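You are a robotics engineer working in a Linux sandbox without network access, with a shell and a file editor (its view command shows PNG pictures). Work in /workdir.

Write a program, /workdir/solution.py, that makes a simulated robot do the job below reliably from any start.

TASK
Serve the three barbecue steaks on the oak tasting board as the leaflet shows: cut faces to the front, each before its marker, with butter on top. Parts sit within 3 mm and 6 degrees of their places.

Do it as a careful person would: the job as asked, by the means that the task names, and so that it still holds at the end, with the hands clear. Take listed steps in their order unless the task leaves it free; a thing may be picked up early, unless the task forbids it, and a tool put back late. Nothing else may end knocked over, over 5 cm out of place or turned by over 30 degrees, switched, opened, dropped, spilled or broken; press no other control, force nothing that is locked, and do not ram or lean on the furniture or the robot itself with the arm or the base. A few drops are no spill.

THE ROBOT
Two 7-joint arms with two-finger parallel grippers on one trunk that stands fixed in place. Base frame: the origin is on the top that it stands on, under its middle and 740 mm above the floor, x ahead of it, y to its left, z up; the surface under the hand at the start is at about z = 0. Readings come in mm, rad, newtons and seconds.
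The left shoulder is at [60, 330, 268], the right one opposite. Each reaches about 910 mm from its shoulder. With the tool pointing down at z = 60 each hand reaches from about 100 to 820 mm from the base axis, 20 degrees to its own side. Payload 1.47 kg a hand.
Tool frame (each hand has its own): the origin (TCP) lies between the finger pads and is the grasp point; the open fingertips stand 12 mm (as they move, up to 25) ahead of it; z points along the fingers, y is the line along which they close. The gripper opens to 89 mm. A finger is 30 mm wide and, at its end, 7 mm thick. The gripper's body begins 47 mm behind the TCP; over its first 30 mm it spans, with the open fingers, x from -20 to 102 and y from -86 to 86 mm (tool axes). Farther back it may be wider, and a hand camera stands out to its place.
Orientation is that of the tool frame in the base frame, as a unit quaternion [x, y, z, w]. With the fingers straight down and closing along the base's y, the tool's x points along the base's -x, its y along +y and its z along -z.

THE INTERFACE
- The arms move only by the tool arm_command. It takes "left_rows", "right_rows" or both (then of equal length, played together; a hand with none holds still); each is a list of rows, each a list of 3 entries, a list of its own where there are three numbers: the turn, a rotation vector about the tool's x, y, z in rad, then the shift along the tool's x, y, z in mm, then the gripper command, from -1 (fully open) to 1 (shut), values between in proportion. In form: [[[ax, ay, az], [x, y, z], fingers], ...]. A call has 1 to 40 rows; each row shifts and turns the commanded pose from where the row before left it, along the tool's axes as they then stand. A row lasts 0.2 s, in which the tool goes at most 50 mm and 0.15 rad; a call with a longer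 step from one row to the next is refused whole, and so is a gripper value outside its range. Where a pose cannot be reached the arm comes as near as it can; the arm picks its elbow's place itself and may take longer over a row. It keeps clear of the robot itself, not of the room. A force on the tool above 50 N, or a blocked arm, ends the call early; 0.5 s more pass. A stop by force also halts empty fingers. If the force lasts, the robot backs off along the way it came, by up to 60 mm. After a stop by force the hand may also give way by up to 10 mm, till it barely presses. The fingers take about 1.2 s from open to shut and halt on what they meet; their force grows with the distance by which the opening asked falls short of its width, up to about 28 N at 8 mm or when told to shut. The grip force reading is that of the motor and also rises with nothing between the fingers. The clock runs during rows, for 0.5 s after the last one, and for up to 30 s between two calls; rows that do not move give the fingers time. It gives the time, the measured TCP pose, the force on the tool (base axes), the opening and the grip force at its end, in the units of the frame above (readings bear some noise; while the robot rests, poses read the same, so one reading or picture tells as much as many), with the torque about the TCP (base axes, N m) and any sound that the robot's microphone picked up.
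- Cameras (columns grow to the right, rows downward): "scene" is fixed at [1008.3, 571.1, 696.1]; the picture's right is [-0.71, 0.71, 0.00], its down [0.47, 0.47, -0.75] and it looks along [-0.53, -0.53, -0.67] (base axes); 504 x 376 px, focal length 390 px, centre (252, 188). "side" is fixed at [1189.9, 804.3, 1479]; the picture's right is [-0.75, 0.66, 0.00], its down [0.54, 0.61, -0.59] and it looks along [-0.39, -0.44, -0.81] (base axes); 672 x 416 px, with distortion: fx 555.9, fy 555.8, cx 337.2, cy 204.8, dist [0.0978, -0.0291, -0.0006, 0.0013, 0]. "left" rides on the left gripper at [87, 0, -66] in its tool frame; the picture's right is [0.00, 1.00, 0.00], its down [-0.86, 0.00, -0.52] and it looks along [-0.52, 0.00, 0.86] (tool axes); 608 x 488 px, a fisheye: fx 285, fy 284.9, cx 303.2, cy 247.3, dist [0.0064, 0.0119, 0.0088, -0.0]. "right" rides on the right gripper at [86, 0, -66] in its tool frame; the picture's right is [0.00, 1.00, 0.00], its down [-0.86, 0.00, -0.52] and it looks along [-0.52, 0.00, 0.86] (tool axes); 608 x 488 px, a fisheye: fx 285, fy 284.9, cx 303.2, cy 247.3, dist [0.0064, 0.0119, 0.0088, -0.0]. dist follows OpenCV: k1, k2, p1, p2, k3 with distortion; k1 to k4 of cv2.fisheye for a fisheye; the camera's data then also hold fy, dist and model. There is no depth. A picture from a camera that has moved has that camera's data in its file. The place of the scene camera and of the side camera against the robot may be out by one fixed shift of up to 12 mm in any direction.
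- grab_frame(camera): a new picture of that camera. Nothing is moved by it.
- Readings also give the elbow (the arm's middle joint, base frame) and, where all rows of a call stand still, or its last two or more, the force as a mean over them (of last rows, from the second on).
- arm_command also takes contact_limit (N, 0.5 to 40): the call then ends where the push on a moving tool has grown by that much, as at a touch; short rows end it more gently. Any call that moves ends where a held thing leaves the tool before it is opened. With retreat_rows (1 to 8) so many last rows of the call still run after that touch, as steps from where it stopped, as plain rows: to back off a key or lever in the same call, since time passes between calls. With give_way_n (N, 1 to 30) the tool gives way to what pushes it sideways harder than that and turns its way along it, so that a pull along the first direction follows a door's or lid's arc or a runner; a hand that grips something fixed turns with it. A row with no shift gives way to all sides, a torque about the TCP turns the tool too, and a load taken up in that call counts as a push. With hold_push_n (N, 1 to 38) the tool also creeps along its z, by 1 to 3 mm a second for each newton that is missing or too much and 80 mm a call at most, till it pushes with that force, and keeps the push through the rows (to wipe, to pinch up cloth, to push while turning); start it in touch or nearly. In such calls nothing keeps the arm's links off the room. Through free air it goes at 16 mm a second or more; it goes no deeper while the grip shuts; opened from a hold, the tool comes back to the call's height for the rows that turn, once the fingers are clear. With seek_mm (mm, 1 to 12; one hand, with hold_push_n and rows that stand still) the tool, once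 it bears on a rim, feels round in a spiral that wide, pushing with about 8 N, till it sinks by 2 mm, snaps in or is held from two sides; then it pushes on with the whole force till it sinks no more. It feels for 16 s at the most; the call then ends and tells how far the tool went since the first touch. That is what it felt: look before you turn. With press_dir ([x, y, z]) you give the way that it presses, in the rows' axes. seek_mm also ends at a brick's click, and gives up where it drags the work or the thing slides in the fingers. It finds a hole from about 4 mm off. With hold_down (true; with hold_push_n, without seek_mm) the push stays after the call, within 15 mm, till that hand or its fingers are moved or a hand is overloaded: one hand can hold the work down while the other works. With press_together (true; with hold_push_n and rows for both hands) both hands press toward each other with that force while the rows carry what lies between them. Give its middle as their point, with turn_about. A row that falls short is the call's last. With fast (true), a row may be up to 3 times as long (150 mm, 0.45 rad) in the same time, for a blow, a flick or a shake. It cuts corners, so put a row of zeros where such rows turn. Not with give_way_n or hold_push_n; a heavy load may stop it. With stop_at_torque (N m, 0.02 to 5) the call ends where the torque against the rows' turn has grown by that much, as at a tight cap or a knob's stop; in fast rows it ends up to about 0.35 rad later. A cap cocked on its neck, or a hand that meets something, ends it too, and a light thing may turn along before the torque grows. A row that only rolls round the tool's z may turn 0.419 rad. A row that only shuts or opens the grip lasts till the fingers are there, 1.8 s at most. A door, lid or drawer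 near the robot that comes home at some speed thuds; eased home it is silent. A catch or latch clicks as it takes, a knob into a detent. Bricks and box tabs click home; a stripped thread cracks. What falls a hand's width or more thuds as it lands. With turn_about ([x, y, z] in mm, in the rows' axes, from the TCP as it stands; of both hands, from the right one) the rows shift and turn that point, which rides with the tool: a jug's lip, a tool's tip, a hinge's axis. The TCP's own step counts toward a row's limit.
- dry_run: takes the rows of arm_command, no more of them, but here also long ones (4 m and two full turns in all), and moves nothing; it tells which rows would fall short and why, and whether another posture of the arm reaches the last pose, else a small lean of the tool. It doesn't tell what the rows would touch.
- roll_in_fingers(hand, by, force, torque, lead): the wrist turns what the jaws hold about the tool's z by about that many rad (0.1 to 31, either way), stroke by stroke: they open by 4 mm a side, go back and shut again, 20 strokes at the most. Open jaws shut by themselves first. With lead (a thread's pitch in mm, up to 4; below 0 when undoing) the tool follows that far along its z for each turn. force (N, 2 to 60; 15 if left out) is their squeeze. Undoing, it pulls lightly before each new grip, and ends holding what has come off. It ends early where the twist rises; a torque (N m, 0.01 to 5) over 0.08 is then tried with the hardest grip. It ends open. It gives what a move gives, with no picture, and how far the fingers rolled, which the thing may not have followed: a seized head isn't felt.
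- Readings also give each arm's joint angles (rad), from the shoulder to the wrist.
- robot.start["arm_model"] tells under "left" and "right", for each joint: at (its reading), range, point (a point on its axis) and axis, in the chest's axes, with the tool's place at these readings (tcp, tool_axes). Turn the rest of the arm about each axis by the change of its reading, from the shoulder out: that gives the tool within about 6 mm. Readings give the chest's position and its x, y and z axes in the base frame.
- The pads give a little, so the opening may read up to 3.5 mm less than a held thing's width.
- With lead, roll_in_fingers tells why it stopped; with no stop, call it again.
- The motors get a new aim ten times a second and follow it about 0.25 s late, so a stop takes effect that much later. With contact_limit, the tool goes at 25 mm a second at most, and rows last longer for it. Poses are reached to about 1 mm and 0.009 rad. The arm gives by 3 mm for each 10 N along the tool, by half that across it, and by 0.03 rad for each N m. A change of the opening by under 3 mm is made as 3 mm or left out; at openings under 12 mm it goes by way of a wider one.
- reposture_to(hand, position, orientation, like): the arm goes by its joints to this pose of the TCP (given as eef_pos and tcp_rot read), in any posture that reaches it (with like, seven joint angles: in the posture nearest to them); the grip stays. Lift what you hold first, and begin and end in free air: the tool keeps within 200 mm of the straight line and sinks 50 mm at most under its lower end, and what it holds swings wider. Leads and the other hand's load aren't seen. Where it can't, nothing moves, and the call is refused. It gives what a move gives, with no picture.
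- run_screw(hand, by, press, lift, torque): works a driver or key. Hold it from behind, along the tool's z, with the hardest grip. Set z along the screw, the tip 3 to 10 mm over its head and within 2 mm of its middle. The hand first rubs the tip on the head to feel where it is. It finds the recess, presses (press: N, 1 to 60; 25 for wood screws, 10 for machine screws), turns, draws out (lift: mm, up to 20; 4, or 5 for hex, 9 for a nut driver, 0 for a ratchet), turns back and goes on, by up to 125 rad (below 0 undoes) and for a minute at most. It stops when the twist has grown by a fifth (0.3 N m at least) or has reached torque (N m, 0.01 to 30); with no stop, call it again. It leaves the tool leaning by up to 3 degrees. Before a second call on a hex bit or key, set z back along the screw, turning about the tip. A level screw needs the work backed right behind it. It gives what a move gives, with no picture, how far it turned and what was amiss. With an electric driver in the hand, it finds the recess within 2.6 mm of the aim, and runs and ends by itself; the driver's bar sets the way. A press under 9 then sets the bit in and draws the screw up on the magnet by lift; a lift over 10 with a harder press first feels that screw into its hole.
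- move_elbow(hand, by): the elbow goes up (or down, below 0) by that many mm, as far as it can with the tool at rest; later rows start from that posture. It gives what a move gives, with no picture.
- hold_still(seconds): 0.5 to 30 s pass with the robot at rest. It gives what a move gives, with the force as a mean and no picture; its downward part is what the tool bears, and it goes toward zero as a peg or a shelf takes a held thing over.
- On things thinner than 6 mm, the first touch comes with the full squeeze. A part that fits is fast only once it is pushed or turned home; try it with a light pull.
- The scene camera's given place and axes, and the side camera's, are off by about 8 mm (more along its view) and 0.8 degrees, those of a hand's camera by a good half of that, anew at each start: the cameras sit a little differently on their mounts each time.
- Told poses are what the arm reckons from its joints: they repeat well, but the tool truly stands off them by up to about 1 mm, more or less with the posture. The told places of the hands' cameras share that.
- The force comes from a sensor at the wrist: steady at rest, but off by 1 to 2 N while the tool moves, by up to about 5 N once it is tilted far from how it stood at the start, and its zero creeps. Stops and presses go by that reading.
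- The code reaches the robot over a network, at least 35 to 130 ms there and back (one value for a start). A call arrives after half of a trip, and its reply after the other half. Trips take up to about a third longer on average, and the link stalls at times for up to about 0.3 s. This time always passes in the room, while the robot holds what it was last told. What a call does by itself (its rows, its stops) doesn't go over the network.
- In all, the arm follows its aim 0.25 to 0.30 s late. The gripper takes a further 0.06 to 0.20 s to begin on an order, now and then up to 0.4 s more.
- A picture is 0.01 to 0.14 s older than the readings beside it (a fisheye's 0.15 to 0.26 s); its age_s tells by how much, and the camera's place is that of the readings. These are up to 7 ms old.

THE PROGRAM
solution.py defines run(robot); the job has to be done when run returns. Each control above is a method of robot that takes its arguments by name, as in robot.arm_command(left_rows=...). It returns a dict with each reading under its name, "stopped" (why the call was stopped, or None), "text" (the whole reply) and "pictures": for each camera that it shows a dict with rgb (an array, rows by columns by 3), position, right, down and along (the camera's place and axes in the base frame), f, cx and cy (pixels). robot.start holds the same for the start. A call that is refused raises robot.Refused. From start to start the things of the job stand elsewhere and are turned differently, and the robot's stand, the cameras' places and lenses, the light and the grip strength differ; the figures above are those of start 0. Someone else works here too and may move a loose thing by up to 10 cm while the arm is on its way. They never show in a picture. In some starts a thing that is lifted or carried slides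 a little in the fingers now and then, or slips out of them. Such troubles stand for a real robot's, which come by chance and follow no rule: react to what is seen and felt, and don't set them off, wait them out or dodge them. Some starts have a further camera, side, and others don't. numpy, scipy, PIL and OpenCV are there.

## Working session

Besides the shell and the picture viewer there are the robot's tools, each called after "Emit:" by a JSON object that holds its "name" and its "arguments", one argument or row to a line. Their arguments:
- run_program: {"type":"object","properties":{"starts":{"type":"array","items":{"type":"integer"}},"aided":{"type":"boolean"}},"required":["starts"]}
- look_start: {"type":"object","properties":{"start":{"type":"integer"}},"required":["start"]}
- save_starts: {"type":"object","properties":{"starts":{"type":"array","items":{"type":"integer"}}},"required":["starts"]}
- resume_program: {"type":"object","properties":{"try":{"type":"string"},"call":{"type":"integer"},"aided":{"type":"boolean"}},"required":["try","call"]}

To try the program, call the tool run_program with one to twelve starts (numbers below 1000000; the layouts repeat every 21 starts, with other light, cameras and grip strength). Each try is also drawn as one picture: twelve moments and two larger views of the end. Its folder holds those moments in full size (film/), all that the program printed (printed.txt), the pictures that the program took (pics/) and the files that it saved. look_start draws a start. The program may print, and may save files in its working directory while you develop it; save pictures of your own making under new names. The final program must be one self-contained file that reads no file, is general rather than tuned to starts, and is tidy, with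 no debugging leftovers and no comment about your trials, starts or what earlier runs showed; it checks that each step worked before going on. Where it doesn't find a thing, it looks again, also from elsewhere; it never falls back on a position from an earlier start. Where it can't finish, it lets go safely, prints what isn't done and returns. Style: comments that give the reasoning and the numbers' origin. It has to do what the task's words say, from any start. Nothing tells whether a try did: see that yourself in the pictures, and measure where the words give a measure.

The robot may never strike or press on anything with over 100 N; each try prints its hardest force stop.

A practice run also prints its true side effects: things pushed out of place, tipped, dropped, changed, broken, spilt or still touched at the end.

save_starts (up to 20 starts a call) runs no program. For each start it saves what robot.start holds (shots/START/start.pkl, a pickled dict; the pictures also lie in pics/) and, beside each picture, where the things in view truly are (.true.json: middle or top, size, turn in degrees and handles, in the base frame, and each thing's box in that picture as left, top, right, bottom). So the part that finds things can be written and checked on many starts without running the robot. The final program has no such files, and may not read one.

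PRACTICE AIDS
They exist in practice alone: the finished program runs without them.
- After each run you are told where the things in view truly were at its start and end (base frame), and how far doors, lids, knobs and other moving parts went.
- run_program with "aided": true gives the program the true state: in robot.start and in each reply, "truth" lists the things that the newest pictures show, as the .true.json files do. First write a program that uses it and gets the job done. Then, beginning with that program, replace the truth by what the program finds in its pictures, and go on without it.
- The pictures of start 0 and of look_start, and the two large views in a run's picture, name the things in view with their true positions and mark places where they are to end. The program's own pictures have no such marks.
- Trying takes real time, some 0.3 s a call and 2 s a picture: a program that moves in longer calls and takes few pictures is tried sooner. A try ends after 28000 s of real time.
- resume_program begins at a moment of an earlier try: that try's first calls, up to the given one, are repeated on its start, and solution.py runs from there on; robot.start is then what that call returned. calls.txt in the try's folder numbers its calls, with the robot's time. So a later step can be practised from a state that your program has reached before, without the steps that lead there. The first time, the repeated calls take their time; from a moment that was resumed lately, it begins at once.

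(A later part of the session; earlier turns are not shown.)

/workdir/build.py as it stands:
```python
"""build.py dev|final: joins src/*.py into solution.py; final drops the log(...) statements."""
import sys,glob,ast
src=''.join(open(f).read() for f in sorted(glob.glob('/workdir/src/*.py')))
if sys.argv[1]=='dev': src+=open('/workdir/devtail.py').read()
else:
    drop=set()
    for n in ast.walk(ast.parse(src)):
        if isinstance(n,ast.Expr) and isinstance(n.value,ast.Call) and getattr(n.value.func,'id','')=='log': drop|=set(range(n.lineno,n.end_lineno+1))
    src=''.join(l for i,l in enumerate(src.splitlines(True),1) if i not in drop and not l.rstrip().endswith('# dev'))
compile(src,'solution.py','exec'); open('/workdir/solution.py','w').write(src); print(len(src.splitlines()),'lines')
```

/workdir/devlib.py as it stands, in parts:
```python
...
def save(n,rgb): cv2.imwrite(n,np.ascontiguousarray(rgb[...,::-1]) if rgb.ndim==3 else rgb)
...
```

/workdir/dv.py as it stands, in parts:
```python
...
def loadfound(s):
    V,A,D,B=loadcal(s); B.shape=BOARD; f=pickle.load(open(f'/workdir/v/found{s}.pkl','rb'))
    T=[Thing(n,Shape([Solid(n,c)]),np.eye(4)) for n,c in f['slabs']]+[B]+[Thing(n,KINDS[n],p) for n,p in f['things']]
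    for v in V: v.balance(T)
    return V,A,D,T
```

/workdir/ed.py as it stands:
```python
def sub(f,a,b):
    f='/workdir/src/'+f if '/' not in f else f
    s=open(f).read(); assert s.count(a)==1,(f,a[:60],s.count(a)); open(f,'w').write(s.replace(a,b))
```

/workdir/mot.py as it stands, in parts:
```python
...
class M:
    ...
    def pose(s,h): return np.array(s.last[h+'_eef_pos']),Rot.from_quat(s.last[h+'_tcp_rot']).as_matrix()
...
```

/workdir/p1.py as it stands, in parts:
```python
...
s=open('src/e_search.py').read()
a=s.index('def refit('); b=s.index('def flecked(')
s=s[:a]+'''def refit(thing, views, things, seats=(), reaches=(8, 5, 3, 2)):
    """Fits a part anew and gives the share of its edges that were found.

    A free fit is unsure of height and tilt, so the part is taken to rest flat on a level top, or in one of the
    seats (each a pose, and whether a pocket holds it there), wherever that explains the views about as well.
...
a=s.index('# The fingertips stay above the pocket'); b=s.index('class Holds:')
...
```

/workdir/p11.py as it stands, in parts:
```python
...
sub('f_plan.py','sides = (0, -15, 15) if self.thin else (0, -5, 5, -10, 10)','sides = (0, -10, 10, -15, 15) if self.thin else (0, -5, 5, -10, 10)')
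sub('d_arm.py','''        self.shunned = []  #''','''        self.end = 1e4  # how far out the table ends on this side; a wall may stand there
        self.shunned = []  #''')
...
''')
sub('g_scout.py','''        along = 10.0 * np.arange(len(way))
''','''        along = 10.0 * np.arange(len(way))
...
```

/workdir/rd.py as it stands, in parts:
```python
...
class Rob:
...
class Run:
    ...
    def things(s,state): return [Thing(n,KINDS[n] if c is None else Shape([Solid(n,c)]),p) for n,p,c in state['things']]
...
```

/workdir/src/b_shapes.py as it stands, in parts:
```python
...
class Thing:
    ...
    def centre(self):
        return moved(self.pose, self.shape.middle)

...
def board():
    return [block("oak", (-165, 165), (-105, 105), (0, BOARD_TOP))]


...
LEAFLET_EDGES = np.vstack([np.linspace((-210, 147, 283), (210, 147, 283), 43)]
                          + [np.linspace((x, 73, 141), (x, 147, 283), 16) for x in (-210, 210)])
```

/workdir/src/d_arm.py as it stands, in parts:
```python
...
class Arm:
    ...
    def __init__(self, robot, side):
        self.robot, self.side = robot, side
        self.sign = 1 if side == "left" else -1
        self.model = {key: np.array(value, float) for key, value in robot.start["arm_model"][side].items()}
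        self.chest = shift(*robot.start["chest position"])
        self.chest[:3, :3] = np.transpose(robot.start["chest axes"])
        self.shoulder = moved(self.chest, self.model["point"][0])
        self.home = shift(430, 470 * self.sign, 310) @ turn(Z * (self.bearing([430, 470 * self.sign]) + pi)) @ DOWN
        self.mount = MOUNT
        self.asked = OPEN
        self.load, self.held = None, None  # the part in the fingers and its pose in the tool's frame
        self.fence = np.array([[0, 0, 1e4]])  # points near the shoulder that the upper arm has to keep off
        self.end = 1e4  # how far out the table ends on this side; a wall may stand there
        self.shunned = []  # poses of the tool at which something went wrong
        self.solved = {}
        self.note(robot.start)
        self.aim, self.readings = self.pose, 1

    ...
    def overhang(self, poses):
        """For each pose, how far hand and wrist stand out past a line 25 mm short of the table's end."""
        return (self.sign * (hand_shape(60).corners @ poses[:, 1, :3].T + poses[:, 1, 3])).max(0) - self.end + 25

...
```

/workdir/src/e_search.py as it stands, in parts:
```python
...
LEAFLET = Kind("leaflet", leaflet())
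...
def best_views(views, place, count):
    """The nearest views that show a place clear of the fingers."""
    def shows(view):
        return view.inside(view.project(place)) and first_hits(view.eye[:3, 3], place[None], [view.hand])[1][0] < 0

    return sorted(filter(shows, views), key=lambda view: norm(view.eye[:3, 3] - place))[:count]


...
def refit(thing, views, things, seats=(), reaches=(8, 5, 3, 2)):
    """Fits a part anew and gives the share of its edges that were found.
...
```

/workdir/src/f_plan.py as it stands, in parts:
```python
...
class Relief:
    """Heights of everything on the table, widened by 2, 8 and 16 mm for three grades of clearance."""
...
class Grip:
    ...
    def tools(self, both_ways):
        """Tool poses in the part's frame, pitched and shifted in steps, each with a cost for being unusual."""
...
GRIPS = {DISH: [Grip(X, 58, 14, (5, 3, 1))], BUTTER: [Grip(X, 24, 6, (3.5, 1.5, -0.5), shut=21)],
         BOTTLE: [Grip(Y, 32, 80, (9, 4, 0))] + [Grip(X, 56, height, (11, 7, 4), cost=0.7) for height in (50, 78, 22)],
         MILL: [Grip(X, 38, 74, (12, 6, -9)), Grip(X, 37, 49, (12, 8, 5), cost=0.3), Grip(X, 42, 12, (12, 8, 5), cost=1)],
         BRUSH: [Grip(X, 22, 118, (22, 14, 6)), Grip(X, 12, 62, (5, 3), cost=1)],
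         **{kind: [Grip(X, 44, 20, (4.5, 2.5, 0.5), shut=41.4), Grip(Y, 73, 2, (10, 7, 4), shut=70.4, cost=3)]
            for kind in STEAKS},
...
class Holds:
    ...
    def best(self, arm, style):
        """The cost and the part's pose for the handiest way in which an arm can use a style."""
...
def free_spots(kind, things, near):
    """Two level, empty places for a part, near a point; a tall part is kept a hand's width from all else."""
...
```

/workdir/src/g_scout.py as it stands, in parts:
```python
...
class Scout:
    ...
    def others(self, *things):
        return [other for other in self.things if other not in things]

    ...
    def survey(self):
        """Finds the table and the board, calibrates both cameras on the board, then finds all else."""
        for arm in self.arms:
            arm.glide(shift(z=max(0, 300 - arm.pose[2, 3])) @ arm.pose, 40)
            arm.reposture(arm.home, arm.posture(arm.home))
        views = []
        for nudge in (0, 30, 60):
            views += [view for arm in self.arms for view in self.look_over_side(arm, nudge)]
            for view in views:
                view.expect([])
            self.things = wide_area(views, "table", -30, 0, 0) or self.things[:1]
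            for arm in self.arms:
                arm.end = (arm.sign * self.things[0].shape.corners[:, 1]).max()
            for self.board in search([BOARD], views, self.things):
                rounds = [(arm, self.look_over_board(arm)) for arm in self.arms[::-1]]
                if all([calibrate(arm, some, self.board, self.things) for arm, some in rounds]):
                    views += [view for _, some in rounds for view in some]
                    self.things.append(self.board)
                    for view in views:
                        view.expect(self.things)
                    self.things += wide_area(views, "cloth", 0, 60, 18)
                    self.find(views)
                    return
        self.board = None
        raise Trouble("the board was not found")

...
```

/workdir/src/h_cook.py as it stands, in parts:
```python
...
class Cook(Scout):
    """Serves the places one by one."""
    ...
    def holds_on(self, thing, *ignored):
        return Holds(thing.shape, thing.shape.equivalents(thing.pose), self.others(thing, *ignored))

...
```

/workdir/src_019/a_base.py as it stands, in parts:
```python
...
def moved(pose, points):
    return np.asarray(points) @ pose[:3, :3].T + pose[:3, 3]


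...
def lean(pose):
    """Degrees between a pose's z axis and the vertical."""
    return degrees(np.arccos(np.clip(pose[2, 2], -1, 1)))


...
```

```bash
cd /workdir && mv drop.json drop_m.json && python build.py dev && cat mock.py && cat t47.py && cat ed.py lg.py ck.py
```

```text
2026 lines
# kinematic mock: planner + logic on the 21 layouts, vision stubbed
exec(open('/workdir/dv.py').read())
VERB='-v' in sys.argv
def log(tag,**kw):
    if tag=='route': M.last=kw
    if tag=='trouble': print('  TROUBLE',kw['text'])
class Mock:
    class Refused(Exception): pass
    def __init__(s,start):
        s.start=dict(start); s.r={k:v for k,v in start.items() if k!='pictures'}; s.r['stopped']=None
        s.k={h:Arm(s,h) for h in('left','right')}; s.t=0; s.minroom=(1e9,''); s.bad=[]; s.nrep=0; s.j2=0; s.j7=0
    def reply(s):
        for h,a in s.k.items():
            s.r[h+'_eef_pos']=a.pose[:3,3].tolist(); s.r[h+'_tcp_rot']=Rotation.from_matrix(a.pose[:3,:3]).as_quat().tolist(); s.r[h+'_joint angles']=a.joints.tolist(); s.r[h+'_opening']=a.opening
        return dict(s.r)
    def watch(s,h):
        a=s.k[h]; c=[x for x in s.cook.arms if x.side==h][0]; a.fence=c.fence; r=a.elbow_room(a.joints); s.minroom=min(s.minroom,(r,f'{h} {s.last["thing"].name if s.last else ""} {a.pose[:3,3].round()} q{a.joints.round(2)}'))
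        s.j2=min(s.j2,a.joints[1]); s.j7=max(s.j7,abs(a.joints[6]))
        e=gap(a.chain(a.joints)[0],a.pose)
        if e[0]>4 or abs(a.joints[6])>3.03: s.bad.append(f'{h} short {e[0]:.0f} at {a.pose[:3,3].round()} q{a.joints.round(2)}')
    def arm_command(s,left_rows=None,right_rows=None,contact_limit=None,**kw):
        h='left' if left_rows else 'right'; a=s.k[h]; c=[x for x in s.cook.arms if x.side==h][0]; s.r['stopped']=None; rows=left_rows or right_rows; assert len(rows)<=40
        for t,d,g in rows:
            assert norm(t)<=.15 and norm(d)<=50 and -1<=g<=1,(t,d,g)
            new=a.pose@shift(*d)@turn(t); s.t+=.2
            if contact_limit and c.load and (new@c.held)[2,3]<s.goalz:
                a.pose=shift(z=s.goalz-(new@c.held)[2,3])@new; s.r['stopped']='touch'; break
            a.pose=new; a.joints=a.drift(a.joints,[a.pose]); s.watch(h); w=(1-g)/2*89; G=s.grip
            a.opening=(G.shut+1.7 if G.soft else G.width) if G and abs(w-G.shut)<.01 else w
        s.t+=.6; return s.reply()
    def hold_still(s,seconds): s.t+=seconds; s.r['stopped']=None; return s.reply()
    def reposture_to(s,hand,position,orientation,like):
        a=s.k[hand]; a.pose=shift(*position); a.pose[:3,:3]=Rotation.from_quat(orientation).as_matrix(); a.joints=a.drift(np.array(like),[a.pose]*3); s.nrep+=1; s.t+=1; return s.reply()
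class C(Cook):
    def survey(s):
        for arm in s.arms: arm.reposture(arm.home,arm.posture(arm.home))
        n=[len(s.look_over_side(a)) for a in s.arms]; s.board=[t for t in T if t.name=='board'][0]; s.things=[T[0],s.board]
        for a in s.arms: M.k[a.side].fence=a.fence=moved([t for t in T if t.name=='leaflet'][0].pose,LEAFLET_EDGES)
        for a in s.arms: a.end=(a.sign*T[0].shape.corners[:,1]).max()
        n+=[len(s.look_over_board(a)) for a in s.arms[::-1]]
        if sum(n)<16: print('  views',n)
        s.things=list(T); s.lost=[]
    def look(s,arm,pose=None):
        if pose is not None: s.move(arm,pose)
        M.t+=1; return 1
    def examine(s,arm,thing,views):
        if len(views)<2: print('  few views',thing.name,len(views))
        thing.checked=True
        if thing.shape is BUTTER and 20<lean(thing.pose)<60 and thing in s.moved: thing.pose=shift(*thing.centre[:2],ground(thing.centre[None],s.others(thing))[0])
    def sight(s,*a): pass
    def see_board(s,*a): return True
    def review(s): s.look_over_board(s.nearer_arm(s.board.centre))
    def lower(s,arm,grip,goal,depth): M.goalz=goal[2,3]; return super().lower(arm,grip,goal,depth)
    def pick(s,rt):
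        M.grip=rt.grip; s.moved.append(rt.thing)
        if VERB or rt.cost>2.5 or not rt.place: OUT.append(f"{rt.thing.name} {rt.cost:.1f} {rt.arm.side[0]} {180-lean(rt.start@rt.tool):.0f}/{180-lean(rt.goal@rt.tool):.0f} w{rt.grip.width}"+('' if rt.place else f' ->{rt.goal[0,3]:.0f},{rt.goal[1,3]:.0f} l{lean(rt.goal):.0f}'))
        super().pick(rt)
for n in [int(a) for a in sys.argv[1:] if a!='-v']:
    V,A,D,T=loadfound(n); t0=time.time(); OUT=[]
    for t in T:
        if t.shape in GRIPS: refit(t,best_views(V,t.centre,5),T,(),(3,2,2))
    M=Mock(D['start']); M.grip=None; M.last=None; c=M.cook=C(M); c.moved=[]; c.work()
    print(n,f'cpu {time.time()-t0:.0f}s sim {M.t:.0f}s rep {M.nrep} j2 {M.j2:.2f} j7 {M.j7:.2f} room {M.minroom[0]:.0f}',M.minroom[1] if M.minroom[0]<8 else '','|',' | '.join(OUT),len(M.bad),M.bad[:2],flush=True)
"""plans for the state at a logged event: RUN call placeindex"""
from rd import *
R=Run(sys.argv[1]); e=[e for e in R.E if e['call']<=int(sys.argv[2])][-1]; rob=Rob(R.start); rob.Refused=Exception; c=Cook(rob); c.things=R.things(e['state']); c.lost=[]; c.board=[t for t in c.things if t.name=='board'][0]
for a in c.arms: a.end=(a.sign*c.things[0].shape.corners[:,1]).max()
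for t in c.things:
    t.checked=True; t.fallen=t.shape in GRIPS and lean(t.pose)>60
    if t.shape is LEAFLET:
        for a in c.arms: a.fence=moved(t.pose,LEAFLET_EDGES)
for k in sys.argv[3:]:
    p=c.places[int(k)]
    for _ in range(5):
        if c.served(p): break
        t0=time.time(); r=c.plan(p)
        if r.cost==np.inf: print(p.kind.name,'no way',r.thing.name); break
        print(p.kind.name,':',r.thing.name,f'cost {r.cost:.1f} {r.arm.side} w{r.grip.width} lean {180-lean(r.start@r.tool):.0f}/{180-lean(r.goal@r.tool):.0f} part {lean(r.start):.0f}->{lean(r.goal):.0f} at {r.goal[:3,3].round()} {time.time()-t0:.0f}s')
        r.thing.pose=r.goal; r.thing.fallen=False
        if 10<lean(r.goal)<60: g=turn(swing(r.goal[:3,2],Z))@r.goal; g[:3,3]=np.r_[r.thing.centre[:2],0]; r.thing.pose=g
if '-d' in os.environ.get('D',''):
    t=[t for t in c.things if t.name=='rare steak'][0]; t.pose=[p for n,p,_ in e['state']['things'] if n==t.name][0]; O=c.others(t); picks=c.holds_on(t); kind=t.shape
    ok=np.isfinite(picks.costs.min(1)); print(ok.sum(),sorted({round(180-lean(x)) for x in picks.tools[ok,0]}),t.pose.round(2))
    spot=free_spots(kind,O+[t],t.centre)[0]
    for a in kind.attitudes:
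        H=Holds(kind,laid(kind,spot,a),O,alike=False); print(np.degrees(turn_of(a)),np.isfinite(H.costs.min(1)).sum(),np.isfinite(H.costs.min(1)+picks.costs.min(1)).sum(),Route(t,picks,H,c.arms).cost)
    goal=c.board.pose@c.places[3].pose; G=Holds(kind,kind.equivalents(goal),O,lean_cost=1); print('goal styles',np.isfinite(G.costs.min(1)).sum())
    H=[Holds(kind,laid(kind,spot,a),O,alike=False) for a in kind.attitudes]; print(spot,Route(t,H[0],G,c.arms).cost,[[round(Route(t,H[i],H[j],c.arms).cost,1) for j in(1,2)] for i in(3,4)])
def sub(f,a,b):
    f='/workdir/src/'+f if '/' not in f else f
    s=open(f).read(); assert s.count(a)==1,(f,a[:60],s.count(a)); open(f,'w').write(s.replace(a,b))
"""lg.py RUN tags [name-regex] [from-to]: compact log view"""
import sys,glob,re
d=glob.glob(f'/workdir/runs/{sys.argv[1]}')[0]; tags=sys.argv[2].split(','); pat=sys.argv[3] if len(sys.argv)>3 else ''; a,b=map(int,sys.argv[4].split('-')) if len(sys.argv)>4 else (0,1e9)
for l in open(d+'/log.txt'):
    w=l.split()
    if a<=int(w[0])<=b and (tags==['all'] or w[2] in tags or w[1] in tags) and re.search(pat,l):
        l=re.sub(r'-?0\.0\b','0',l.strip()); l=re.sub(r'held=\(.*?\) ','',l); l=re.sub(r' \d+s ',' ',l,count=1); l=re.sub(r'\[(#\d+), .*?(#\d+)\]',r'\1-\2',l)
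        print(l[:260])
"""ck.py RUN...: worst final errors against the truth (aided runs), and where the board moved"""
from rd import *
P=leaflet_places(); ZC={'dish':24,'steak':34,'butter':55,'marker':38,'dip':30}
for d in sorted(sum([glob.glob(f'runs/{a}*') for a in sys.argv[1:]],[])):
    E=many(d+'/events.pkl'); T=E[-1]['truth']; st=E[-1]['state']['things']; b=[x for x in T if 'board' in x['name']][0]
    seen=[p for n,p,c in st if n=='board'][0]; yaw=degrees(atan2(seen[1,0],seen[0,0])); B=shift(*b['centre'])@about(Z,yaw)@shift(z=-11); out={}
    for p in P[:15]:
        f=p.kind.name.split()[-1]; goal=moved(B,np.r_[p.pose[:2,3],ZC[f]]); t=true_of(T,p.kind.name,goal)
        if t is None: out[f]=(99,99); continue
        a=abs(degrees(wrapped(radians(t['yaw']-yaw)*max(p.kind.fold,1))))/max(p.kind.fold,1)*(p.kind.fold>0)
        out[f]=np.maximum(out.get(f,(0,0)),(norm(t['centre']-goal),np.hypot(a,t['tilt'])))
    mv=[]; last=None
    for e in E:
        b=[x for x in e['truth'] if 'board' in x['name']]
        if b:
            c=np.array(b[0]['centre'])
            if last is not None and norm(c-last)>1.5: mv.append(f"{e['call']}:{e['tag']}:{norm(c-last):.0f}")
            last=c
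    print(d[5:],' '.join(f'{f} {v[0]:.1f}/{v[1]:.0f}' for f,v in out.items()),'board',mv)
```

```bash
cd /workdir && export OMP_NUM_THREADS=1 OPENBLAS_NUM_THREADS=1 && (timeout 560 python mock.py 8 12 15 17 4 > o1.txt 2>&1 & timeout 560 python mock.py 10 13 14 18 20 > o2.txt 2>&1; wait); cat o1.txt o2.txt | cut -c1-700
```

```text
All parts are in their places.
8 cpu 85s sim 789s rep 52 j2 -0.58 j7 3.11 room 5 left butter [698. 335.  36.] q[ 0.21  1.04 -0.48  1.07  0.54  1.34 -0.48] | butter 3.8 l 13/30 w24 | bottle 9.6 l 2/0 w56 ->649,535 l90 | bottle 5.5 l 60/30 w56 1 ['left short 0 at [487. 294. 191.] q[ 0.02 -0.31 -0.15  2.72 -1.44 -0.04 -3.11]']
All parts are in their places.
12 cpu 97s sim 808s rep 66 j2 -0.60 j7 2.41 room 13  | butter 2.8 l 3/30 w24 | bottle 10.1 l 15/15 w56 ->580,379 l90 | bottle 5.2 l 60/30 w56 0 []
All parts are in their places.
15 cpu 101s sim 811s rep 61 j2 -0.52 j7 2.54 room 10  | butter 5.8 l 30/20 w24 ->527,362 l40 | bottle 7.0 l 30/60 w56 0 []
there is no way to move the bottle
  TROUBLE there is no way to move the bottle
there is no way to move the bottle
  TROUBLE there is no way to move the bottle
there is no way to move the bottle
  TROUBLE there is no way to move the bottle
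there is no way to move the bottle
  TROUBLE there is no way to move the bottle
there is no way to move the bottle
  TROUBLE there is no way to move the bottle
there is no way to move the bottle
  TROUBLE there is no way to move the bottle
there is no way to move the bottle
  TROUBLE there is no way to move the bottle
there is no way to move the bottle
  TROUBLE there is no way to move the bottle
Not in place: bottle
17 cpu 131s sim 785s rep 46 j2 -0.68 j7 2.28 room 29  |  0 []
All parts are in their places.
4 cpu 62s sim 764s rep 35 j2 -0.57 j7 2.37 room 16  | mill 9.4 l 14/14 w38 ->580,367 l91 | mill 4.0 l 61/30 w38 0 []
All parts are in their places.
10 cpu 43s sim 796s rep 64 j2 -0.53 j7 2.36 room 16  | mill 8.3 l 14/14 w38 ->605,392 l91 | mill 4.1 l 61/30 w38 0 []
All parts are in their places.
13 cpu 52s sim 788s rep 54 j2 -0.65 j7 2.37 room 14  | mill 8.9 l 14/14 w38 ->605,417 l91 | mill 4.1 l 61/30 w38 0 []
All parts are in their places.
14 cpu 63s sim 787s rep 52 j2 -0.72 j7 2.73 room 9  | mill 9.1 l 14/14 w37 ->502,409 l91 | mill 4.0 l 61/30 w38 0 []
All parts are in their places.
18 cpu 57s sim 789s rep 46 j2 -0.52 j7 2.72 room 4 right horseradish dip [ 667. -483.   34.] q[ 0.02  0.79 -0.35  1.51  0.31  0.89  0.07] | mill 8.3 l 14/14 w38 ->605,392 l91 | mill 4.1 l 61/30 w38 0 []
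All parts are in their places.
20 cpu 58s sim 801s rep 57 j2 -0.57 j7 2.59 room 5 right horseradish dip [ 701. -334.   42.] q[ 0.27  0.92 -0.42  1.27  0.36  1.12 -0.23] | mill 8.3 l 14/14 w38 ->580,367 l91 | mill 4.1 l 61/30 w38 0 []
```

```bash
cd /workdir && ls shots | head -30 | tr '\n' ' '; ls shots/3 shots/3/pics; cat dv.py | head -40; python - <<'E'
from PIL import Image
import glob
ims=[]
for n in range(21):
    f=glob.glob(f'/workdir/shots/{n}/pics/*scene.png')
    if f: ims.append(Image.open(f[0]).convert('RGB').resize((336,250)))
W=Image.new('RGB',(336*6,250*4))
for i,im in enumerate(ims): W.paste(im,(336*(i%6),250*(i//6)))
W.save('/workdir/v/rooms_a.png')
E
```

```text
0 1 10 11 12 13 14 15 16 17 18 19 2 20 3 4 5 6 7 8 9 shots/3:
pics
start.pkl

shots/3/pics:
000_left.json
000_left.png
000_left.true.json
000_right.json
000_right.png
000_right.true.json
000_scene.json
000_scene.png
000_scene.true.json
000_side.json
000_side.png
000_side.true.json
# dev loader: executes the source parts into this namespace
import os,glob,pickle,json,time,sys
for _f in sorted(glob.glob('/workdir/src/*.py')): exec(compile(open(_f).read(),_f,'exec'))
from devlib import save,grid,up,shots,cal0,tcp,ortho
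np.set_printoptions(precision=2,suppress=True,linewidth=200)
class FakeArm:
    def __init__(s,side): s.side=side; s.mount=MOUNT; s.load=None
def load(s):
    D=pickle.load(open(glob.glob(f'/workdir/runs/0[01][089]_start{s}/survey.pkl')[0],'rb'))
    A={h:FakeArm(h) for h in('left','right')}; V=[]
    for p in D['shots']:
        a=A[p['side']]; a.pose=p['tool']; a.opening=p['opening']; v=View(p,a); v.i=p['i']; V.append(v)
    return V,A,D
def old(run):
    m=pickle.load(open('/workdir/v/mount0.pkl','rb')); A={h:FakeArm(h) for h in m}; V=[]
    for p in shots(run):
        h=p['cam']; a=A[h]; a.mount=m[h][1]; a.pose=m[h][0]@tcp(p); a.opening=p['state'][h+'_opening']; v=View(p,a); v.tag=p['tag']
        v.tools={k:m[k][0]@tcp(p,k) for k in m}; v.openings={k:p['state'][k+'_opening'] for k in m}; V.append(v)
    return V
def draw(v,things,k=2,crop=None,size=None,color=(0,255,0),gain=1,im=None):
    if im is None: im=up(np.clip(255*(v.rgb/255.)**(1/gain),0,255).astype(np.uint8),k)
    for t in things:
        e=moved(inv(t.pose),v.eye[:3,3])
        E=[s.outline(e) for s in t.shape.solids]+[np.stack([r,np.roll(r,1,0)],1) for r in t.shape.rims]
        for a,b in np.vstack(E):
            n=int(norm(a-b)/6)+2; P=moved(t.pose,np.linspace(a,b,n))
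            if (moved(inv(v.eye),P)[:,2]<0).any(): continue
            cv2.polylines(im,[np.int32((v.project(P)+.5)*k*8-4)],False,color,1,cv2.LINE_AA,3)
    if crop is not None:
        uv=v.project(moved(crop.pose,crop.shape.corners)); c=(uv.min(0)+uv.max(0))/2; r=(uv.max(0)-uv.min(0)).max()/2+12
        im=cv2.getRectSubPix(im,(int(2*r*k),int(2*r*k)),tuple((c+.5)*k))
        if size: im=cv2.resize(im,(size,size),interpolation=cv2.INTER_AREA if im.shape[0]>size else cv2.INTER_CUBIC)
    return im
def tpose(t,h):
    return shift(*t['centre'])@about(Z,t['yaw'])@shift(z=-h/2)
MK={'cast iron dish':(dish,18),'rare steak':(lambda:steak('rare'),29),'medium steak':(lambda:steak('medium'),29),'well done steak':(lambda:steak('well'),29),'herb butter round':(butter,13),
'rare marker':(lambda:marker('red'),64),'medium marker':(lambda:marker('pink'),64),'well done marker':(lambda:marker('brown'),64),'barbecue sauce dip':(lambda:dip('green','barbecue'),32),'chili flakes dip':(lambda:dip('white','chili'),32),'horseradish dip':(lambda:dip('orange','cream'),32)}
def loadcal(s):
    V,A,D=load(s); m=pickle.load(open('/workdir/v/mounts.pkl','rb'))[s]
    for h in A: A[h].mount=m[h]
```

View /workdir/v/rooms_a.png

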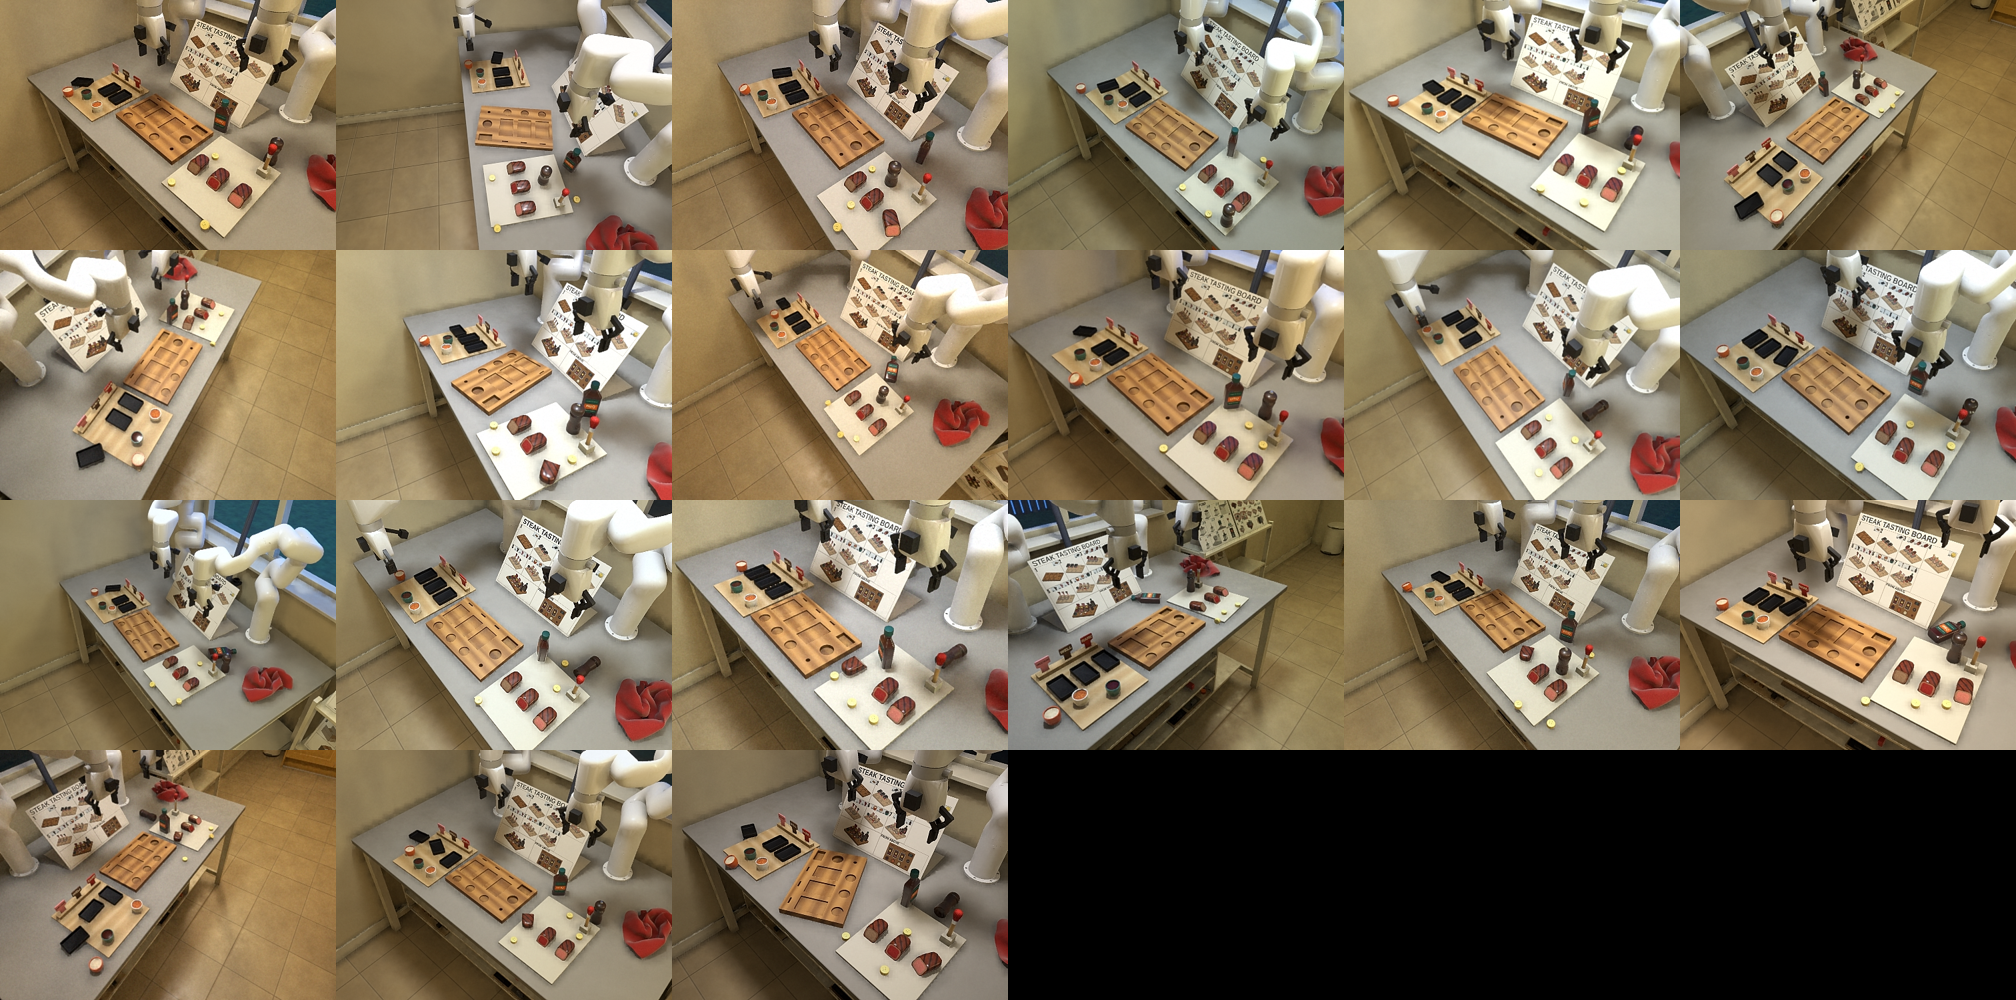

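```bash
cd /workdir && export OMP_NUM_THREADS=1 OPENBLAS_NUM_THREADS=1 && python - <<'E'
from ed import sub
sub('g_scout.py','''            for arm in self.arms:
                arm.end = (arm.sign * self.things[0].shape.corners[:, 1]).max()
''','''            self.arms[1].wall = -self.things[0].shape.low[1]  # the table's right end stands against a wall
''')
sub('d_arm.py','''        self.end = 1e4  # how far out the table ends on this side; a wall may stand there
''','''        self.wall = 1e4  # how far out a wall stands on this side
''')
sub('d_arm.py','''past a line 25 mm short of the table's end."""''','''past a line 25 mm short of the wall."""''')
sub('d_arm.py','- self.end + 25','- self.wall + 25')
sub('/workdir/mock.py',"for a in s.arms: a.end=(a.sign*T[0].shape.corners[:,1]).max()","s.arms[1].wall=-T[0].shape.low[1]")
sub('/workdir/t47.py',"for a in c.arms: a.end=(a.sign*c.things[0].shape.corners[:,1]).max()","c.arms[1].wall=-c.things[0].shape.low[1]")
E
(timeout 560 python mock.py 8 12 15 17 4 > o1.txt 2>&1 & timeout 560 python mock.py 10 13 14 18 20 9 11 > o2.txt 2>&1; wait); cat o1.txt o2.txt | cut -c1-700
```

```text
All parts are in their places.
8 cpu 91s sim 788s rep 55 j2 -0.58 j7 2.54 room 5 left butter [698. 335.  36.] q[ 0.21  1.04 -0.48  1.07  0.54  1.34 -0.48] | butter 3.8 l 13/30 w24 | bottle 9.2 l 2/0 w56 ->614,475 l90 | bottle 5.3 l 60/30 w56 0 []
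All parts are in their places.
12 cpu 55s sim 808s rep 66 j2 -0.60 j7 2.41 room 13  | butter 2.8 l 3/30 w24 | bottle 10.1 l 15/15 w56 ->580,379 l90 | bottle 5.2 l 60/30 w56 0 []
All parts are in their places.
15 cpu 100s sim 811s rep 61 j2 -0.52 j7 2.54 room 10  | butter 5.8 l 30/20 w24 ->527,362 l40 | bottle 7.0 l 30/60 w56 0 []
there is no way to move the bottle
  TROUBLE there is no way to move the bottle
there is no way to move the bottle
  TROUBLE there is no way to move the bottle
there is no way to move the bottle
  TROUBLE there is no way to move the bottle
there is no way to move the bottle
  TROUBLE there is no way to move the bottle
there is no way to move the bottle
  TROUBLE there is no way to move the bottle
there is no way to move the bottle
  TROUBLE there is no way to move the bottle
there is no way to move the bottle
  TROUBLE there is no way to move the bottle
there is no way to move the bottle
  TROUBLE there is no way to move the bottle
Not in place: bottle
17 cpu 124s sim 785s rep 46 j2 -0.68 j7 2.28 room 29  |  0 []
All parts are in their places.
4 cpu 55s sim 764s rep 35 j2 -0.57 j7 2.37 room 16  | mill 9.4 l 14/14 w38 ->580,367 l91 | mill 4.0 l 61/30 w38 0 []
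All parts are in their places.
10 cpu 55s sim 796s rep 64 j2 -0.53 j7 2.36 room 16  | mill 8.3 l 14/14 w38 ->605,392 l91 | mill 4.1 l 61/30 w38 0 []
All parts are in their places.
13 cpu 41s sim 788s rep 54 j2 -0.65 j7 2.37 room 14  | mill 8.9 l 14/14 w38 ->605,417 l91 | mill 4.1 l 61/30 w38 0 []
All parts are in their places.
14 cpu 35s sim 787s rep 52 j2 -0.72 j7 2.73 room 9  | mill 9.1 l 14/14 w37 ->502,409 l91 | mill 4.0 l 61/30 w38 0 []
All parts are in their places.
18 cpu 37s sim 789s rep 46 j2 -0.52 j7 2.72 room 4 right horseradish dip [ 667. -483.   34.] q[ 0.02  0.79 -0.35  1.51  0.31  0.89  0.07] | mill 8.3 l 14/14 w38 ->605,392 l91 | mill 4.1 l 61/30 w38 0 []
All parts are in their places.
20 cpu 67s sim 801s rep 57 j2 -0.57 j7 2.59 room 5 right horseradish dip [ 701. -334.   42.] q[ 0.27  0.92 -0.42  1.27  0.36  1.12 -0.23] | mill 8.3 l 14/14 w38 ->580,367 l91 | mill 4.1 l 61/30 w38 0 []
All parts are in their places.
9 cpu 41s sim 743s rep 47 j2 -0.53 j7 2.28 room 16  |  0 []
All parts are in their places.
11 cpu 41s sim 743s rep 42 j2 -0.54 j7 2.28 room 15  | butter 3.0 l 10/30 w24 0 []
```

```bash
cd /workdir && export OMP_NUM_THREADS=1 OPENBLAS_NUM_THREADS=1 && diff src_019/f_plan.py src/f_plan.py; ls runs | tr '\n' ' '; python lg.py '*_start17' route 'bottle|mill' 2>/dev/null | tail -5; for d in runs/*_start17; do echo $d; grep -h route $d/log.txt | grep -E 'bottle|mill' | cut -c1-250; done
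```

```text
49c49
<     def __init__(self, axis, width, height, depths, shut=None, cost=0.0):
---
>     def __init__(self, axis, width, height, depths, shut=None, cost=0.0, thin=False):
50a51
>         self.thin = thin  # the pads only get at a narrow edge: with their tips, or with a corner if the hand leans
61c62
<         base = about(Z, 90) if self.axis is X else np.eye(4)
---
>         base, both_ways = turn(swing(Y, self.axis)), both_ways or self.axis is Z
63,64c64,65
<         for flip, pitch, side, depth in itertools.product((0, 180)[:1 + both_ways], range(-120, 121, 15),
<                                                           (0, -5, 5, -10, 10), self.depths):
---
>         sides = (0, -10, 10, -15, 15) if self.thin else (0, -5, 5, -10, 10)
>         for flip, pitch, side, depth in itertools.product((0, 180)[:1 + both_ways], range(-180, 180, 15), sides, self.depths):
78,79c79,83
<          **{kind: [Grip(X, 44, 20, (4.5, 2.5, 0.5), shut=41.4)] for kind in STEAKS},
<          **{kind: [Grip(Y, 4, 42, (14, 6, -1)), Grip(X, 46, 52, (2, 0, -2), cost=1)] for kind in MARKERS},
---
>          **{kind: [Grip(X, 44, 20, (4.5, 2.5, 0.5), shut=41.4), Grip(Y, 73, 2, (10, 7, 4), shut=70.4, cost=3)]
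>             for kind in STEAKS},
>          **{kind: [Grip(Y, 4, 42, (14, 6, -1)), Grip(Y, 4, 12, (4,), cost=2), Grip(X, 46, 52, (8, 0), cost=2, thin=True),
>                    Grip(X, 24, 20, (0,), cost=3, thin=True), Grip(X, 24, 7, (0,), cost=4, thin=True),
>                    Grip(Z, 64, 32, (0, -3), cost=4, thin=True)] for kind in MARKERS},
117c121
<                 cost += sum(np.all(np.less(gap(tool, failed), (15, 25))) for failed in arm.shunned)
---
>                 cost += sum(2 for failed in arm.shunned if norm((tool - failed)[:2, 3]) < 40 and gap(tool, failed)[1] < 25)
165c169
<     free &= ground(round_spots(90).reshape(-1, 2), things[:1]).reshape(len(spots), -1).min(1) > -1
---
>     free &= ground(round_spots(110).reshape(-1, 2), things[:1]).reshape(len(spots), -1).min(1) > -1
189c193
<     kind, routes = thing.shape, []
---
>     kind, stands = thing.shape, thing.shape not in (*MARKERS, BRUSH)
197,199c201,202
<     for spot in spots:
<         def at(attitude):
<             return Holds(kind, laid(kind, spot, attitude), others, alike=False)
---
>     def at(spot, attitude):
>         return Holds(kind, laid(kind, spot, attitude), others, alike=False)
201,217c204,222
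<         def towards(onward):
<             same = Holds(kind, kind.equivalents(onward.start), others) if onward.cost < np.inf else picks
<             return leg(picks, same).plus(onward.cost + REGRIP)
< 
<         stands = kind not in (*MARKERS, BRUSH)
<         # Butter is too low to be laid flat by a leaning hand, but it falls flat from 40 degrees.
<         landings = [at(attitude) for attitude in kind.attitudes[:stands + (kind is BUTTER)]]
<         finish = leg(landings[0], goals).cost + REGRIP if goals and stands else 0
<         routes += [leg(picks, landing).plus(finish + k / 2) for k, landing in enumerate(landings)]
<         if (lean(thing.pose) > 60 or not stands) and len(kind.attitudes) > 1:
<             lying = at(kind.attitudes[2 if kind in (BUTTER, *DIPS) else 1])
<             if goals:
<                 onward = [leg(lying, goals)] + [leg(lying, landing).plus(finish + 0.5) for landing in landings]
<                 routes.append(towards(cheapest(onward)))
<             else:
<                 routes.append(leg(picks, lying).plus(REGRIP))
<     return cheapest(routes or [leg(picks, picks).plus(np.inf)])
---
>     routes = [leg(picks, picks).plus(np.inf)]
>     for spot in spots:
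>         # Butter and steak are too low to be laid flat by a leaning hand, but they fall flat from 40 degrees.
>         upright = [at(spot, attitude) for attitude in kind.attitudes if stands and lean(attitude) < 60]
>         finish = leg(upright[0], goals).cost + REGRIP if goals and stands else 0
>         routes += [leg(picks, landing).plus(finish + (k > 0) / 2) for k, landing in enumerate(upright)]
>         for attitude in kind.attitudes:
>             if lean(attitude) > 60 and (lean(thing.pose) > 60 or not stands):
>                 lying, rest = at(spot, attitude), 0
>                 if goals:
>                     onward = cheapest([leg(lying, goals)] + [leg(lying, landing).plus(finish + 0.5) for landing in upright])
>                     rest = onward.cost + REGRIP
>                     if rest < np.inf:
>                         routes.append(leg(picks, Holds(kind, kind.equivalents(onward.start), others)).plus(rest))
>                 routes.append(leg(picks, lying).plus(rest + 3 * REGRIP))  # at a heading that may need yet another move
>     if thing.fallen and cheapest(routes).cost == np.inf:
>         # Set down just as it leans, it falls into one of its usual ways of lying, with room all round it.
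>         routes += [leg(picks, at(spot, shift(*-thing.pose[:3, 3]) @ thing.pose)).plus(50) for spot in spots]
>     return cheapest(routes)
003_start0 004_start0 005_start0 006_start0 007_start21 008_start0 008_start10 009_start1 009_start11 009_start12 009_start13 009_start2 009_start3 009_start4 009_start5 009_start6 009_start7 009_start8 009_start9 010_start14 010_start15 010_start16 010_start17 010_start18 010_start19 010_start20 011_start0 012_start0 013_start0 014_start0 014_start2 015_start0 015_start2 016_start15 016_start4 016_start7 016_start8 017_start12 017_start17 017_start2 017_start20 017_start5 017_start6 018_start0 018_start3 019_start106 019_start108 020_start10 020_start9 021_start220 021_start221 022_start223 022_start224 023_start226 023_start229 runs/010_start17
runs/017_start17
586 874s route thing=bottle@([357.7 253.4 15.7][53.5 -89.5 -89.5]) cost=11.95 arm=left tool=([337.3 264.3 31.1][-169.6 42.7 22.3]) to=([603.0 495.2 31.1][-148.4 85.7 19.5]) width=56 direct=False
593 905s route thing=mill@([412.9 342.4 9.7][0.0 0.0 130.7]) cost=12.94 arm=left tool=([412.9 342.4 95.8][-159.2 -84.0 0.0]) to=([580.0 535.0 86.1][173.9 46.6 0.0]) width=38 direct=False
599 926s route thing=bottle@([356.9 254.7 15.7][53.6 -89.5 -89.5]) cost=10.94 arm=left tool=([339.9 263.8 25.9][-169.7 42.6 22.3]) to=([604.9 491.9 25.9][-148.4 85.7 19.5]) width=56 direct=False
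605 946s route thing=bottle@([356.9 254.7 15.7][53.5 -89.6 -89.6]) cost=11.45 arm=left tool=([335.7 266.1 27.2][-169.6 42.8 22.3]) to=([602.5 496.1 27.2][-148.4 85.7 19.5]) width=56 direct=False
633 993s route thing=bottle@([615.8 475.9 15.7][-87.7 -23.9 23.9]) cost=6.89 arm=left tool=([574.1 546.7 29.6][117.4 -67.1 67.8]) to=([477.4 117.7 88.6][-173.3 3.2 46.3]) width=56 direct=True
642 1021s route thing=bottle@([615.5 474.8 15.7][-87.7 -23.7 23.7]) cost=5.39 arm=left tool=([574.1 545.8 29.6][117.2 -67.3 67.7]) to=([477.4 117.7 88.6][-173.3 3.2 46.3]) width=56 direct=True
666 1058s route thing=mill@([413.1 343.7 9.7][0.0 0.0 131.8]) cost=0.51 arm=left tool=([413.1 343.7 95.8][-158.3 -85.7 0.0]) to=([534.3 116.5 93.7][178.0 -25.6 0.4]) width=38 direct=True
675 1070s route thing=mill@([412.3 343.2 8.2][0.5 0.3 133.0]) cost=-0.98 arm=left tool=([413.0 343.2 94.3][-157.3 -87.2 0.6]) to=([534.3 116.5 93.7][178.0 -25.6 0.4]) width=38 direct=True
```

```bash
cd /workdir && export OMP_NUM_THREADS=1 OPENBLAS_NUM_THREADS=1 && cat > t50.py <<'E'
from rd import *
R=Run(sys.argv[1]); e=[e for e in R.E if e['call']<=int(sys.argv[2])][-1]; rob=Rob(R.start); rob.Refused=Exception; c=Cook(rob); c.things=R.things(e['state']); c.lost=[]; c.board=[t for t in c.things if t.name=='board'][0]
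c.arms[1].wall=-c.things[0].shape.low[1]
for t in c.things:
    t.checked=True
    if t.shape is LEAFLET:
        for a in c.arms: a.fence=moved(t.pose,LEAFLET_EDGES)
print(c.things[0].shape.corners[::2].round())
t=[t for t in c.things if t.name==sys.argv[3]][0]; O=c.others(t)
print(t.centre,free_spots(t.shape,O+[t],t.centre))
r=Relief(c.things); im=np.uint8(np.clip(r.heights[0]*3+40,0,255)); save(cv2.resize(im,None,fx=1.5,fy=1.5),sys.argv[4]) if False else cv2.imwrite('/workdir/v/'+sys.argv[4],cv2.resize(im,None,fx=1.5,fy=1.5))
E
python t50.py 017_start17 586 bottle rel_17a.png; python t47.py 017_start17 586 15 16
```

```text
[[ 714.  696.  -30.]
 [ 108.  612.  -30.]
 [   0. -480.  -30.]
 [ 264. -726.  -30.]
 [ 690. -714.  -30.]
 [ 726.  162.  -30.]
 [ 294.  708.    0.]
 [   0.  498.    0.]
 [ 108. -624.    0.]
 [ 642. -720.    0.]
 [ 714. -690.    0.]]
[296.87 286.08  15.65] [array([580., 535.,   0.]), array([ 580.  , -340.  ,    8.74])]
bottle : bottle cost 11.9 left w56 lean 15/15 part 90->90 at [614. 475.  16.] 22s
bottle : bottle cost 6.9 left w56 lean 60/30 part 90->0 at [464. 118.   6.] 17s
mill : mill cost 0.5 left w38 lean 0/0 part 0->0 at [535. 116.   9.] 1s
```

View /workdir/v/rel_17a.png

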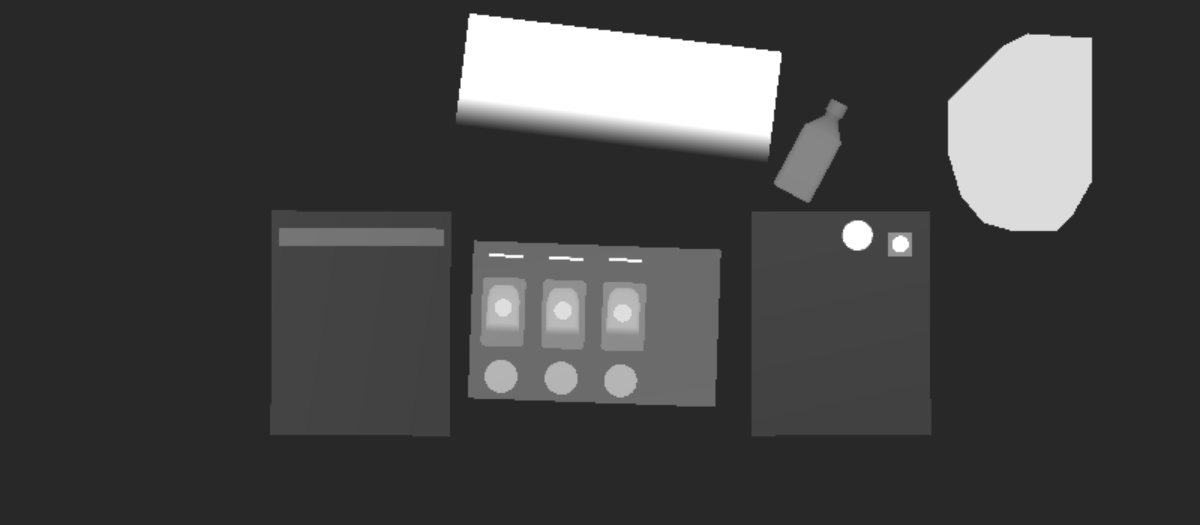

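```bash
cd /workdir && export OMP_NUM_THREADS=1 OPENBLAS_NUM_THREADS=1 && cat > t51.py <<'E'
exec(open('/workdir/dv.py').read())
class Rob:
    def __init__(s,start): s.start=dict(start); s.Refused=Exception
n=int(sys.argv[1]); V,A,D,T=loadfound(n)
for t in T:
    if t.shape in GRIPS: refit(t,best_views(V,t.centre,5),T,(),(3,2,2))
c=Cook(Rob(D['start'])); c.things=list(T); c.lost=[]; c.board=[t for t in T if t.name=='board'][0]; c.arms[1].wall=-T[0].shape.low[1]
for a in c.arms: a.fence=moved([t for t in T if t.name=='leaflet'][0].pose,LEAFLET_EDGES)
used=[]
for p in c.places[:15]:
    t=[t for t in T if t.shape is p.kind and t not in used][0]; used.append(t); t.pose=c.board.pose@p.pose; t.checked=True
t=[t for t in T if t.name==sys.argv[2]][0]; O=c.others(t); kind=t.shape
print(T[0].shape.corners[T[0].shape.corners[:,2]>-1].round(), t.pose.round(2))
spots=free_spots(kind,O+[t],t.centre); print(spots)
picks=c.holds_on(t); ok=np.isfinite(picks.costs.min(1)); print('pick styles',ok.sum(), 'reach',sum(picks.best(c.arms[0],s)[0]<np.inf for s in np.flatnonzero(ok)))
for s in np.flatnonzero(ok):
    if picks.best(c.arms[0],s)[0]<np.inf: print(picks.styles[s][0].width,picks.styles[s][0].centre[2],round(180-lean(picks.tools[s,0])),end=' | ')
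E
python t51.py 17 bottle
```

```text
[[ 714.  714.    0.]
 [ 306.  714.    0.]
 [  96.  582.    0.]
 [   0.  504.    0.]
 [   0. -480.    0.]
 [  72. -594.    0.]
 [ 234. -732.    0.]
 [ 672. -726.    0.]
 [ 726. -702.    0.]
 [ 726.  702.    0.]] [[ -0.48  -0.    -0.88 357.54]
 [ -0.88   0.     0.48 253.73]
 [ -0.     1.    -0.    15.65]
 [  0.     0.     0.     1.  ]]
[array([580., 535.,   0.]), array([ 580.  , -340.  ,    8.56])]
pick styles 3 reach 0
```

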